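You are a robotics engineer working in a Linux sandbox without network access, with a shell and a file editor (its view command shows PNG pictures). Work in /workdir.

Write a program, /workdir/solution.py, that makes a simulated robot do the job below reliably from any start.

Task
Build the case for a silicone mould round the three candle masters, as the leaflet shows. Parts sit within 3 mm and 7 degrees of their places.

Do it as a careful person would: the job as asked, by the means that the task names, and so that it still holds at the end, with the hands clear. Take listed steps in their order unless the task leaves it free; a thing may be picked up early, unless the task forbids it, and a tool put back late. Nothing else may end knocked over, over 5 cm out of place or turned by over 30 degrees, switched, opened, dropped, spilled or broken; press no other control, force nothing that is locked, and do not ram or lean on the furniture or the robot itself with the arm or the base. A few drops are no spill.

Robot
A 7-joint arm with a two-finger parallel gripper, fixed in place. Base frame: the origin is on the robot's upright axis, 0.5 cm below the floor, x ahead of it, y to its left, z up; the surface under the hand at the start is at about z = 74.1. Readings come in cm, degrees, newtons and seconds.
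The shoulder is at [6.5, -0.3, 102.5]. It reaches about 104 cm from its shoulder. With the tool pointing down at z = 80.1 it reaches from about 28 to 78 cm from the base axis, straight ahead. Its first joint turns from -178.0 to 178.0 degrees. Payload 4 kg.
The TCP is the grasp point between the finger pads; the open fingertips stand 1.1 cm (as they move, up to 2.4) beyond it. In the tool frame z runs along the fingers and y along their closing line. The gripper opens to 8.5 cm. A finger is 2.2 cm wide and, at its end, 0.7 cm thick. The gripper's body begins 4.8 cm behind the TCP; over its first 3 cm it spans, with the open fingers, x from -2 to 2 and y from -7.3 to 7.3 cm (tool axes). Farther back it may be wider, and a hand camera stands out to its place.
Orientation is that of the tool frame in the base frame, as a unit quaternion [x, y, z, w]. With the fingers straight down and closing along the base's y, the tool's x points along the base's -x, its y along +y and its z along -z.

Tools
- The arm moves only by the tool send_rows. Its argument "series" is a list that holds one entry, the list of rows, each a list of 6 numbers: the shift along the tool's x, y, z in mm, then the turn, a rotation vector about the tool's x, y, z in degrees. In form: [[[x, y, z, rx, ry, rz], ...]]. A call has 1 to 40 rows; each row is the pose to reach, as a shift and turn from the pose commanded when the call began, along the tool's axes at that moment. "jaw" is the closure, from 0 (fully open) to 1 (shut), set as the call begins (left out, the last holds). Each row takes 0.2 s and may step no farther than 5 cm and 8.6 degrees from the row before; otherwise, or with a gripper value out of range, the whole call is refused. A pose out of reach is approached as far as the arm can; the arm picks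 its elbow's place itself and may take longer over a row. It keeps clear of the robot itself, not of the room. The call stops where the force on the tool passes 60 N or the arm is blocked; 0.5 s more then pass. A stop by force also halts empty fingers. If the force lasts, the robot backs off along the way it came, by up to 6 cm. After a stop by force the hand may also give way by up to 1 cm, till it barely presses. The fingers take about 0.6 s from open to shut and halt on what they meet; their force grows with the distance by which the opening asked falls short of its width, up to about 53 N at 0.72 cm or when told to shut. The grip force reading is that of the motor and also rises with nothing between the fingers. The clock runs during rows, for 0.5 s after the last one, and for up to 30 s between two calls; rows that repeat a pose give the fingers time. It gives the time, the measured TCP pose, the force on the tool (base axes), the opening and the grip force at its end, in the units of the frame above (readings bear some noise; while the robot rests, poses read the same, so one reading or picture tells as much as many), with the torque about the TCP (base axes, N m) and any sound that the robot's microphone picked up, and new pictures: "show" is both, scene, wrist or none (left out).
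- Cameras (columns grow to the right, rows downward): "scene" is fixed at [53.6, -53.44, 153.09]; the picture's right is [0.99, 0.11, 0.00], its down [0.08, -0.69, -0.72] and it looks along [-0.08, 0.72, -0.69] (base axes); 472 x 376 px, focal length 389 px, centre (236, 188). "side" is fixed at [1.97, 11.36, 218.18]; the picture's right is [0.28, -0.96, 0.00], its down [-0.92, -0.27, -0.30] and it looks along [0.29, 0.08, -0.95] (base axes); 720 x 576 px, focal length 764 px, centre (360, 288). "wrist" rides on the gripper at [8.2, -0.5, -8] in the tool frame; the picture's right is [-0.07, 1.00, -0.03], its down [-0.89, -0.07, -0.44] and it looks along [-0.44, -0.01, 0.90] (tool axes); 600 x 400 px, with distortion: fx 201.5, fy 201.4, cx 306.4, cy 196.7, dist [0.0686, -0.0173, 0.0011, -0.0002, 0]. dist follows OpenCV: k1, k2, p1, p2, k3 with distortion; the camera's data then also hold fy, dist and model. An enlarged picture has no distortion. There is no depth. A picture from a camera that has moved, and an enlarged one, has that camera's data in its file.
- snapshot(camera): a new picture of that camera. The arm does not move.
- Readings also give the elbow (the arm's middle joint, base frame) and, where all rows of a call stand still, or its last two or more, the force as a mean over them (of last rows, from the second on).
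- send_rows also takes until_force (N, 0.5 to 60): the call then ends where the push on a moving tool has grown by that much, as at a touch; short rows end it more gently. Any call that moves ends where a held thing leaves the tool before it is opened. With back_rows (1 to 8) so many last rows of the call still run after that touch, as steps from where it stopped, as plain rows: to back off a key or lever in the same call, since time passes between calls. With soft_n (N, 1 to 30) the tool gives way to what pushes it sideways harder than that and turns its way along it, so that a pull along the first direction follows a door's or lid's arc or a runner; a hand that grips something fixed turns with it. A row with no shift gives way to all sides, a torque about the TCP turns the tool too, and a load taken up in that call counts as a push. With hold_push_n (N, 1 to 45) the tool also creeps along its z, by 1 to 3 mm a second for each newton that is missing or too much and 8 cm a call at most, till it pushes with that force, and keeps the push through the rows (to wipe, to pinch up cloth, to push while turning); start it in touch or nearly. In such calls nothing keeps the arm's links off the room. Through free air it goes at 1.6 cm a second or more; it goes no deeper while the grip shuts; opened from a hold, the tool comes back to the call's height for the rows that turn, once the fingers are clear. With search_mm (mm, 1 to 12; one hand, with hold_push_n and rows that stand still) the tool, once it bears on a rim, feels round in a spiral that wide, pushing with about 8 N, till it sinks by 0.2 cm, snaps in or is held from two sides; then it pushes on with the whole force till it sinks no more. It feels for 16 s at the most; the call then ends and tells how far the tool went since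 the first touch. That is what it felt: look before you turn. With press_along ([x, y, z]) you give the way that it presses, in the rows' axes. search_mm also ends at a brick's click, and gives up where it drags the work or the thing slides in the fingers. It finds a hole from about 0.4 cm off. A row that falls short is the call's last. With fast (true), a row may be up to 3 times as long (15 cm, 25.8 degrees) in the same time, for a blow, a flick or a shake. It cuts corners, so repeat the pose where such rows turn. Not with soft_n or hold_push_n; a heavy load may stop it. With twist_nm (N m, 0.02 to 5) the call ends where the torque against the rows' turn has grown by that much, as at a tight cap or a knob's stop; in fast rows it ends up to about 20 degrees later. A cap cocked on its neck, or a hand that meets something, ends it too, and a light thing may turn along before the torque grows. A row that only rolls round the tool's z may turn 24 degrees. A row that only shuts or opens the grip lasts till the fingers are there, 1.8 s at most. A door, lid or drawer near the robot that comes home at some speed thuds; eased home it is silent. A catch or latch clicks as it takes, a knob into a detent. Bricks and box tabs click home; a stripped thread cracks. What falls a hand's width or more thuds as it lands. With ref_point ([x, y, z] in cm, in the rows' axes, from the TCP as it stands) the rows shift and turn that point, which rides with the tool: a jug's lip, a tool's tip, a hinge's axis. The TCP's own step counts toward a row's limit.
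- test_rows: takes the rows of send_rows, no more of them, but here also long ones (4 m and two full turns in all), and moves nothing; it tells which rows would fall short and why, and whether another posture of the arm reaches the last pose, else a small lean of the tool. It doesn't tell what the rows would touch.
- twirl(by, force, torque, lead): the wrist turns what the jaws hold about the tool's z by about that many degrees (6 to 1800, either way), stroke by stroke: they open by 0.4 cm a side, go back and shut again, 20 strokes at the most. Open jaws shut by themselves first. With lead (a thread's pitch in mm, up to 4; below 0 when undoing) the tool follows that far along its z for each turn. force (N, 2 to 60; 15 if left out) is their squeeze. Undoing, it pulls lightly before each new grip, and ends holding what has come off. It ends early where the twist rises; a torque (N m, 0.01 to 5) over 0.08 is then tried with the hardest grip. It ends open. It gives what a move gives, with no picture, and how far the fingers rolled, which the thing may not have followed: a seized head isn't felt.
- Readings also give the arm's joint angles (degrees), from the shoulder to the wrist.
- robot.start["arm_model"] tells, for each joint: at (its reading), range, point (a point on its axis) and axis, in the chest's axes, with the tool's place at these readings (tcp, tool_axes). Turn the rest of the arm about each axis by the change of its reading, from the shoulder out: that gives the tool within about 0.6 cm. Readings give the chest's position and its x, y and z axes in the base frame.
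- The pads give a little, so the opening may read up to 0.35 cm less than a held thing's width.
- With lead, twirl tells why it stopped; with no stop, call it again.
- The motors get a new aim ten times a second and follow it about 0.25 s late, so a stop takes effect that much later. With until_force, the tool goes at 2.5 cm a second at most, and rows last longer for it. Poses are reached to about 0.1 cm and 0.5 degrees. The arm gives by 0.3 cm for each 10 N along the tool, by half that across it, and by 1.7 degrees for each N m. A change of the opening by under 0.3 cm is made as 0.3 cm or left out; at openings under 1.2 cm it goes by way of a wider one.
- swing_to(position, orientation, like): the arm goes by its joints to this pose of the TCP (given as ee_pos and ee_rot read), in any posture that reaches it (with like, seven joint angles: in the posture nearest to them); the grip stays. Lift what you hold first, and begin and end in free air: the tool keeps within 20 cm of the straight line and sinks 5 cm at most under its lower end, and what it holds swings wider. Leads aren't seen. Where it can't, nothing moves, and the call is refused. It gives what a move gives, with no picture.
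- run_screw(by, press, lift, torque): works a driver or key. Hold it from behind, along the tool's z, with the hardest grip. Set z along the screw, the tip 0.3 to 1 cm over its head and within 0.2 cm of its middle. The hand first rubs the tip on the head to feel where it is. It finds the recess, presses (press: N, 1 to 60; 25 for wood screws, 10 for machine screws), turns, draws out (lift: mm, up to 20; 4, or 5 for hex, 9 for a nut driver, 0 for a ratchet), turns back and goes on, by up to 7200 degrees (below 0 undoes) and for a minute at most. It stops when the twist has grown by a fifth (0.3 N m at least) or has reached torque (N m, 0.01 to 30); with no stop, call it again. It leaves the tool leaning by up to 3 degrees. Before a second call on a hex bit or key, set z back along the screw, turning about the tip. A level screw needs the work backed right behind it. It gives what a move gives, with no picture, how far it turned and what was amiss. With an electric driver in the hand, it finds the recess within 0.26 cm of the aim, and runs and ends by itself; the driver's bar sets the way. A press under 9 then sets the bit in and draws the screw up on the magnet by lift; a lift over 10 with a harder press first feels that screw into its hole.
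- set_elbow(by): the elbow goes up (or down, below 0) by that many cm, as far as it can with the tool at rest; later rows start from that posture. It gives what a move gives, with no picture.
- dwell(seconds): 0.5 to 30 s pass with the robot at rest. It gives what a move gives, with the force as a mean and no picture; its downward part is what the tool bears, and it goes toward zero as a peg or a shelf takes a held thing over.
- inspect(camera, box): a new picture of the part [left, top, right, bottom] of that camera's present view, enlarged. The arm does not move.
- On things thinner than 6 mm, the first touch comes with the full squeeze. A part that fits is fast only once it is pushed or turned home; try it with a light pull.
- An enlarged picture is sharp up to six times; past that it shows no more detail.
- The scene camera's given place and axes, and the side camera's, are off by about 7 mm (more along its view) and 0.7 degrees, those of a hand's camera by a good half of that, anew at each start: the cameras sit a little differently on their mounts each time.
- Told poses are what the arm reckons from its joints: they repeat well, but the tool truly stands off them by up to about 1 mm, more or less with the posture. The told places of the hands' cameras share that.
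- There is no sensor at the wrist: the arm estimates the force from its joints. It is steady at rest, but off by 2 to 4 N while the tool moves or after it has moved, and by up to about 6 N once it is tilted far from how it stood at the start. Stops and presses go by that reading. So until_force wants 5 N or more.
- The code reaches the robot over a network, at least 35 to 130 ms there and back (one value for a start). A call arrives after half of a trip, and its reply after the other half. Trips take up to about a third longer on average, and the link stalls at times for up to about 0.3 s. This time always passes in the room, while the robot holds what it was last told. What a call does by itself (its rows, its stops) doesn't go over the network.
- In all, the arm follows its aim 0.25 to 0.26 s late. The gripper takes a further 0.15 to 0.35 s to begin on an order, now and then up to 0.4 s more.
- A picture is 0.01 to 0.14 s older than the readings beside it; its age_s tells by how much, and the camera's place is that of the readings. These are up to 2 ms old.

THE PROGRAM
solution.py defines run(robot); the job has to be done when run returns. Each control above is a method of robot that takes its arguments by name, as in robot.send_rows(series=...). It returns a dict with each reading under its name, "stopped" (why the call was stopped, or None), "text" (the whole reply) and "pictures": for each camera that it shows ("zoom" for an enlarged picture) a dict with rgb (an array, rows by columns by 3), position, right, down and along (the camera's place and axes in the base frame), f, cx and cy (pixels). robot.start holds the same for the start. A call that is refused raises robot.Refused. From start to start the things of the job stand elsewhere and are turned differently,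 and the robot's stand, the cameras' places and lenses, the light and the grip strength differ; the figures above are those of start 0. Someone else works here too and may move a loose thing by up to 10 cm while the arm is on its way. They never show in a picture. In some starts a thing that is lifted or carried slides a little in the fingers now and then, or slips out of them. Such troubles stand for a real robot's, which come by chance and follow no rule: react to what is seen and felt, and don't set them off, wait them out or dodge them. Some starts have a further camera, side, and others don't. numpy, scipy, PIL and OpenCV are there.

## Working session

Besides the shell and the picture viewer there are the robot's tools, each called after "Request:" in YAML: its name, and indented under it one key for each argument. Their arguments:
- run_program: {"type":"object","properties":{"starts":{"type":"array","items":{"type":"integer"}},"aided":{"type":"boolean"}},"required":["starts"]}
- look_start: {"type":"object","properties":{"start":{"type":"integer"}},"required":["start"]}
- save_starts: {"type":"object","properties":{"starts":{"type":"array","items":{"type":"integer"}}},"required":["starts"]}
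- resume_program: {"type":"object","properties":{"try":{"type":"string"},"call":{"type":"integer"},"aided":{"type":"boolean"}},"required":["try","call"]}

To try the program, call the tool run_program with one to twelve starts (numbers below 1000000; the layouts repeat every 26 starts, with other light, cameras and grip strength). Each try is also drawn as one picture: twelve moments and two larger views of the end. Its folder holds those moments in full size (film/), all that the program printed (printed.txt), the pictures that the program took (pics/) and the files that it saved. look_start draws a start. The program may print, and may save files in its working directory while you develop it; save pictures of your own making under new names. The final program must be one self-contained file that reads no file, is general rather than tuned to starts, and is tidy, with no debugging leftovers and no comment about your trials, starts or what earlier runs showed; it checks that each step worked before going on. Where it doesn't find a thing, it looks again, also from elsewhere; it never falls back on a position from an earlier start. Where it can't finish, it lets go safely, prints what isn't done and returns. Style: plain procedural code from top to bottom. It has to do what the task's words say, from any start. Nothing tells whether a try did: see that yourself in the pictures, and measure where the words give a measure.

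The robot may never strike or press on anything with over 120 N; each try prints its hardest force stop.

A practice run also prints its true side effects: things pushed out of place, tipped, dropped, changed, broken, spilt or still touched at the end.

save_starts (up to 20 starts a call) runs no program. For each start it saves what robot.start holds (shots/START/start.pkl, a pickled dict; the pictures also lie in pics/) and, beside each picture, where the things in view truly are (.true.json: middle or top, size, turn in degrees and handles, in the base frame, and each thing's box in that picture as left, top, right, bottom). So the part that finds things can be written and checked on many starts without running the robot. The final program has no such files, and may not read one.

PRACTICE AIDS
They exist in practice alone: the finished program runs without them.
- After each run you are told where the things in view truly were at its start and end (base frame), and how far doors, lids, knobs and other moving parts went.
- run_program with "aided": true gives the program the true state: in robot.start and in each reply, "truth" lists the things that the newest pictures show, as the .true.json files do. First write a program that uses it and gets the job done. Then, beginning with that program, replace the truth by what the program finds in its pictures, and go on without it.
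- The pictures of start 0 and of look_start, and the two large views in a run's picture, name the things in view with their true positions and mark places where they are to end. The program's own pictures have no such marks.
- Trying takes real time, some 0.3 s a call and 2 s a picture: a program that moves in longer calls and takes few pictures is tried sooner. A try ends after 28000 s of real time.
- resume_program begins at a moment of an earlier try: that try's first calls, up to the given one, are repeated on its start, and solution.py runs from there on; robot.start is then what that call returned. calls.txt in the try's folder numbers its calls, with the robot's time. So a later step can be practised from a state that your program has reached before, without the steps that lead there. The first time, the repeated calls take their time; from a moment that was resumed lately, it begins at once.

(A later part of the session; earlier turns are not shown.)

View /tmp/a4.png

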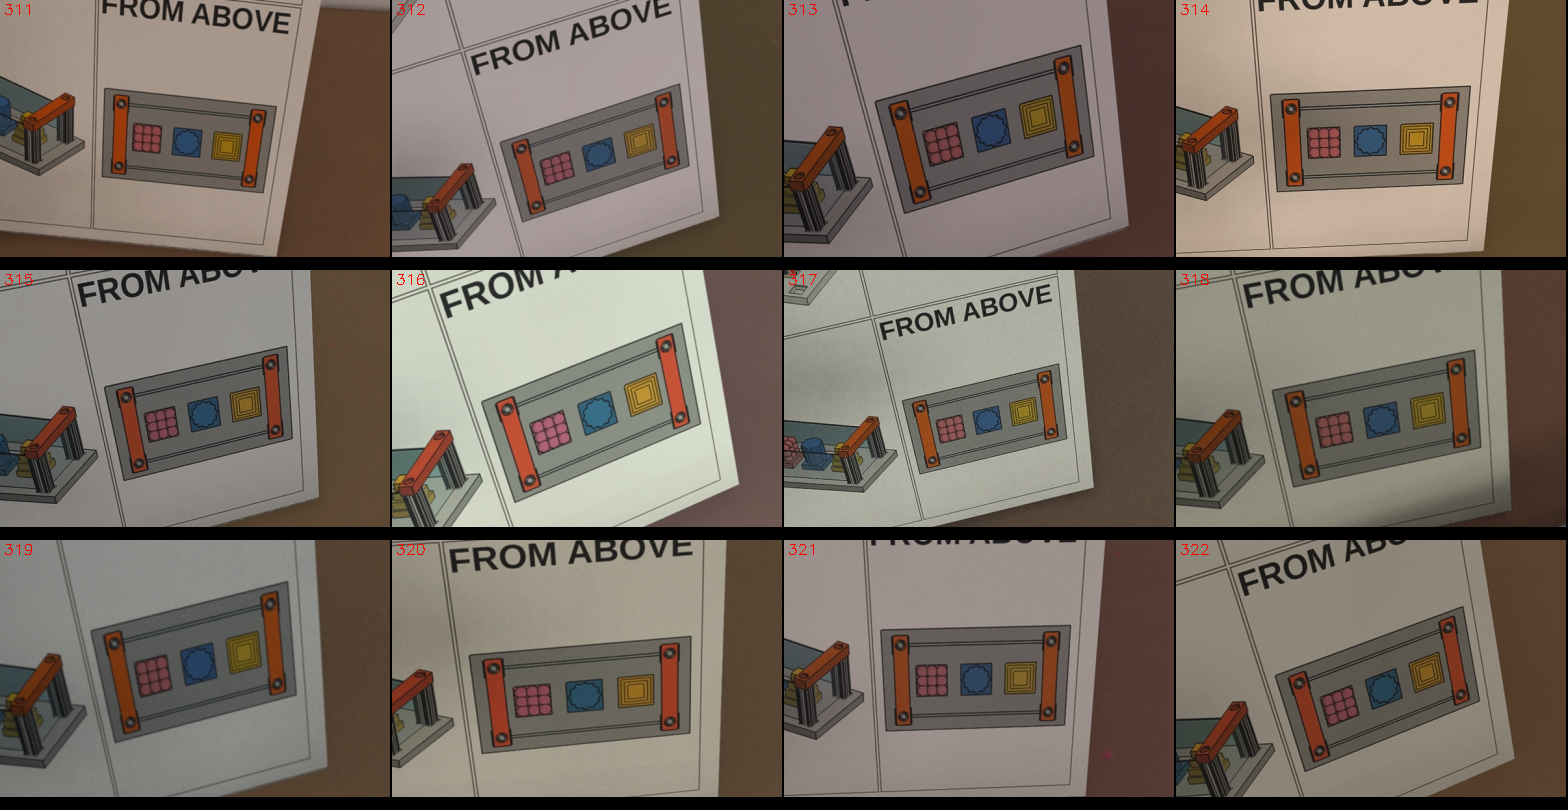

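View /tmp/a5.png

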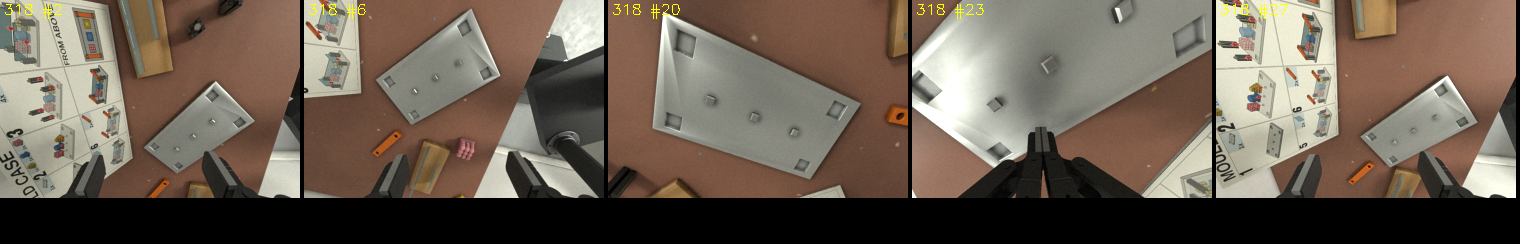

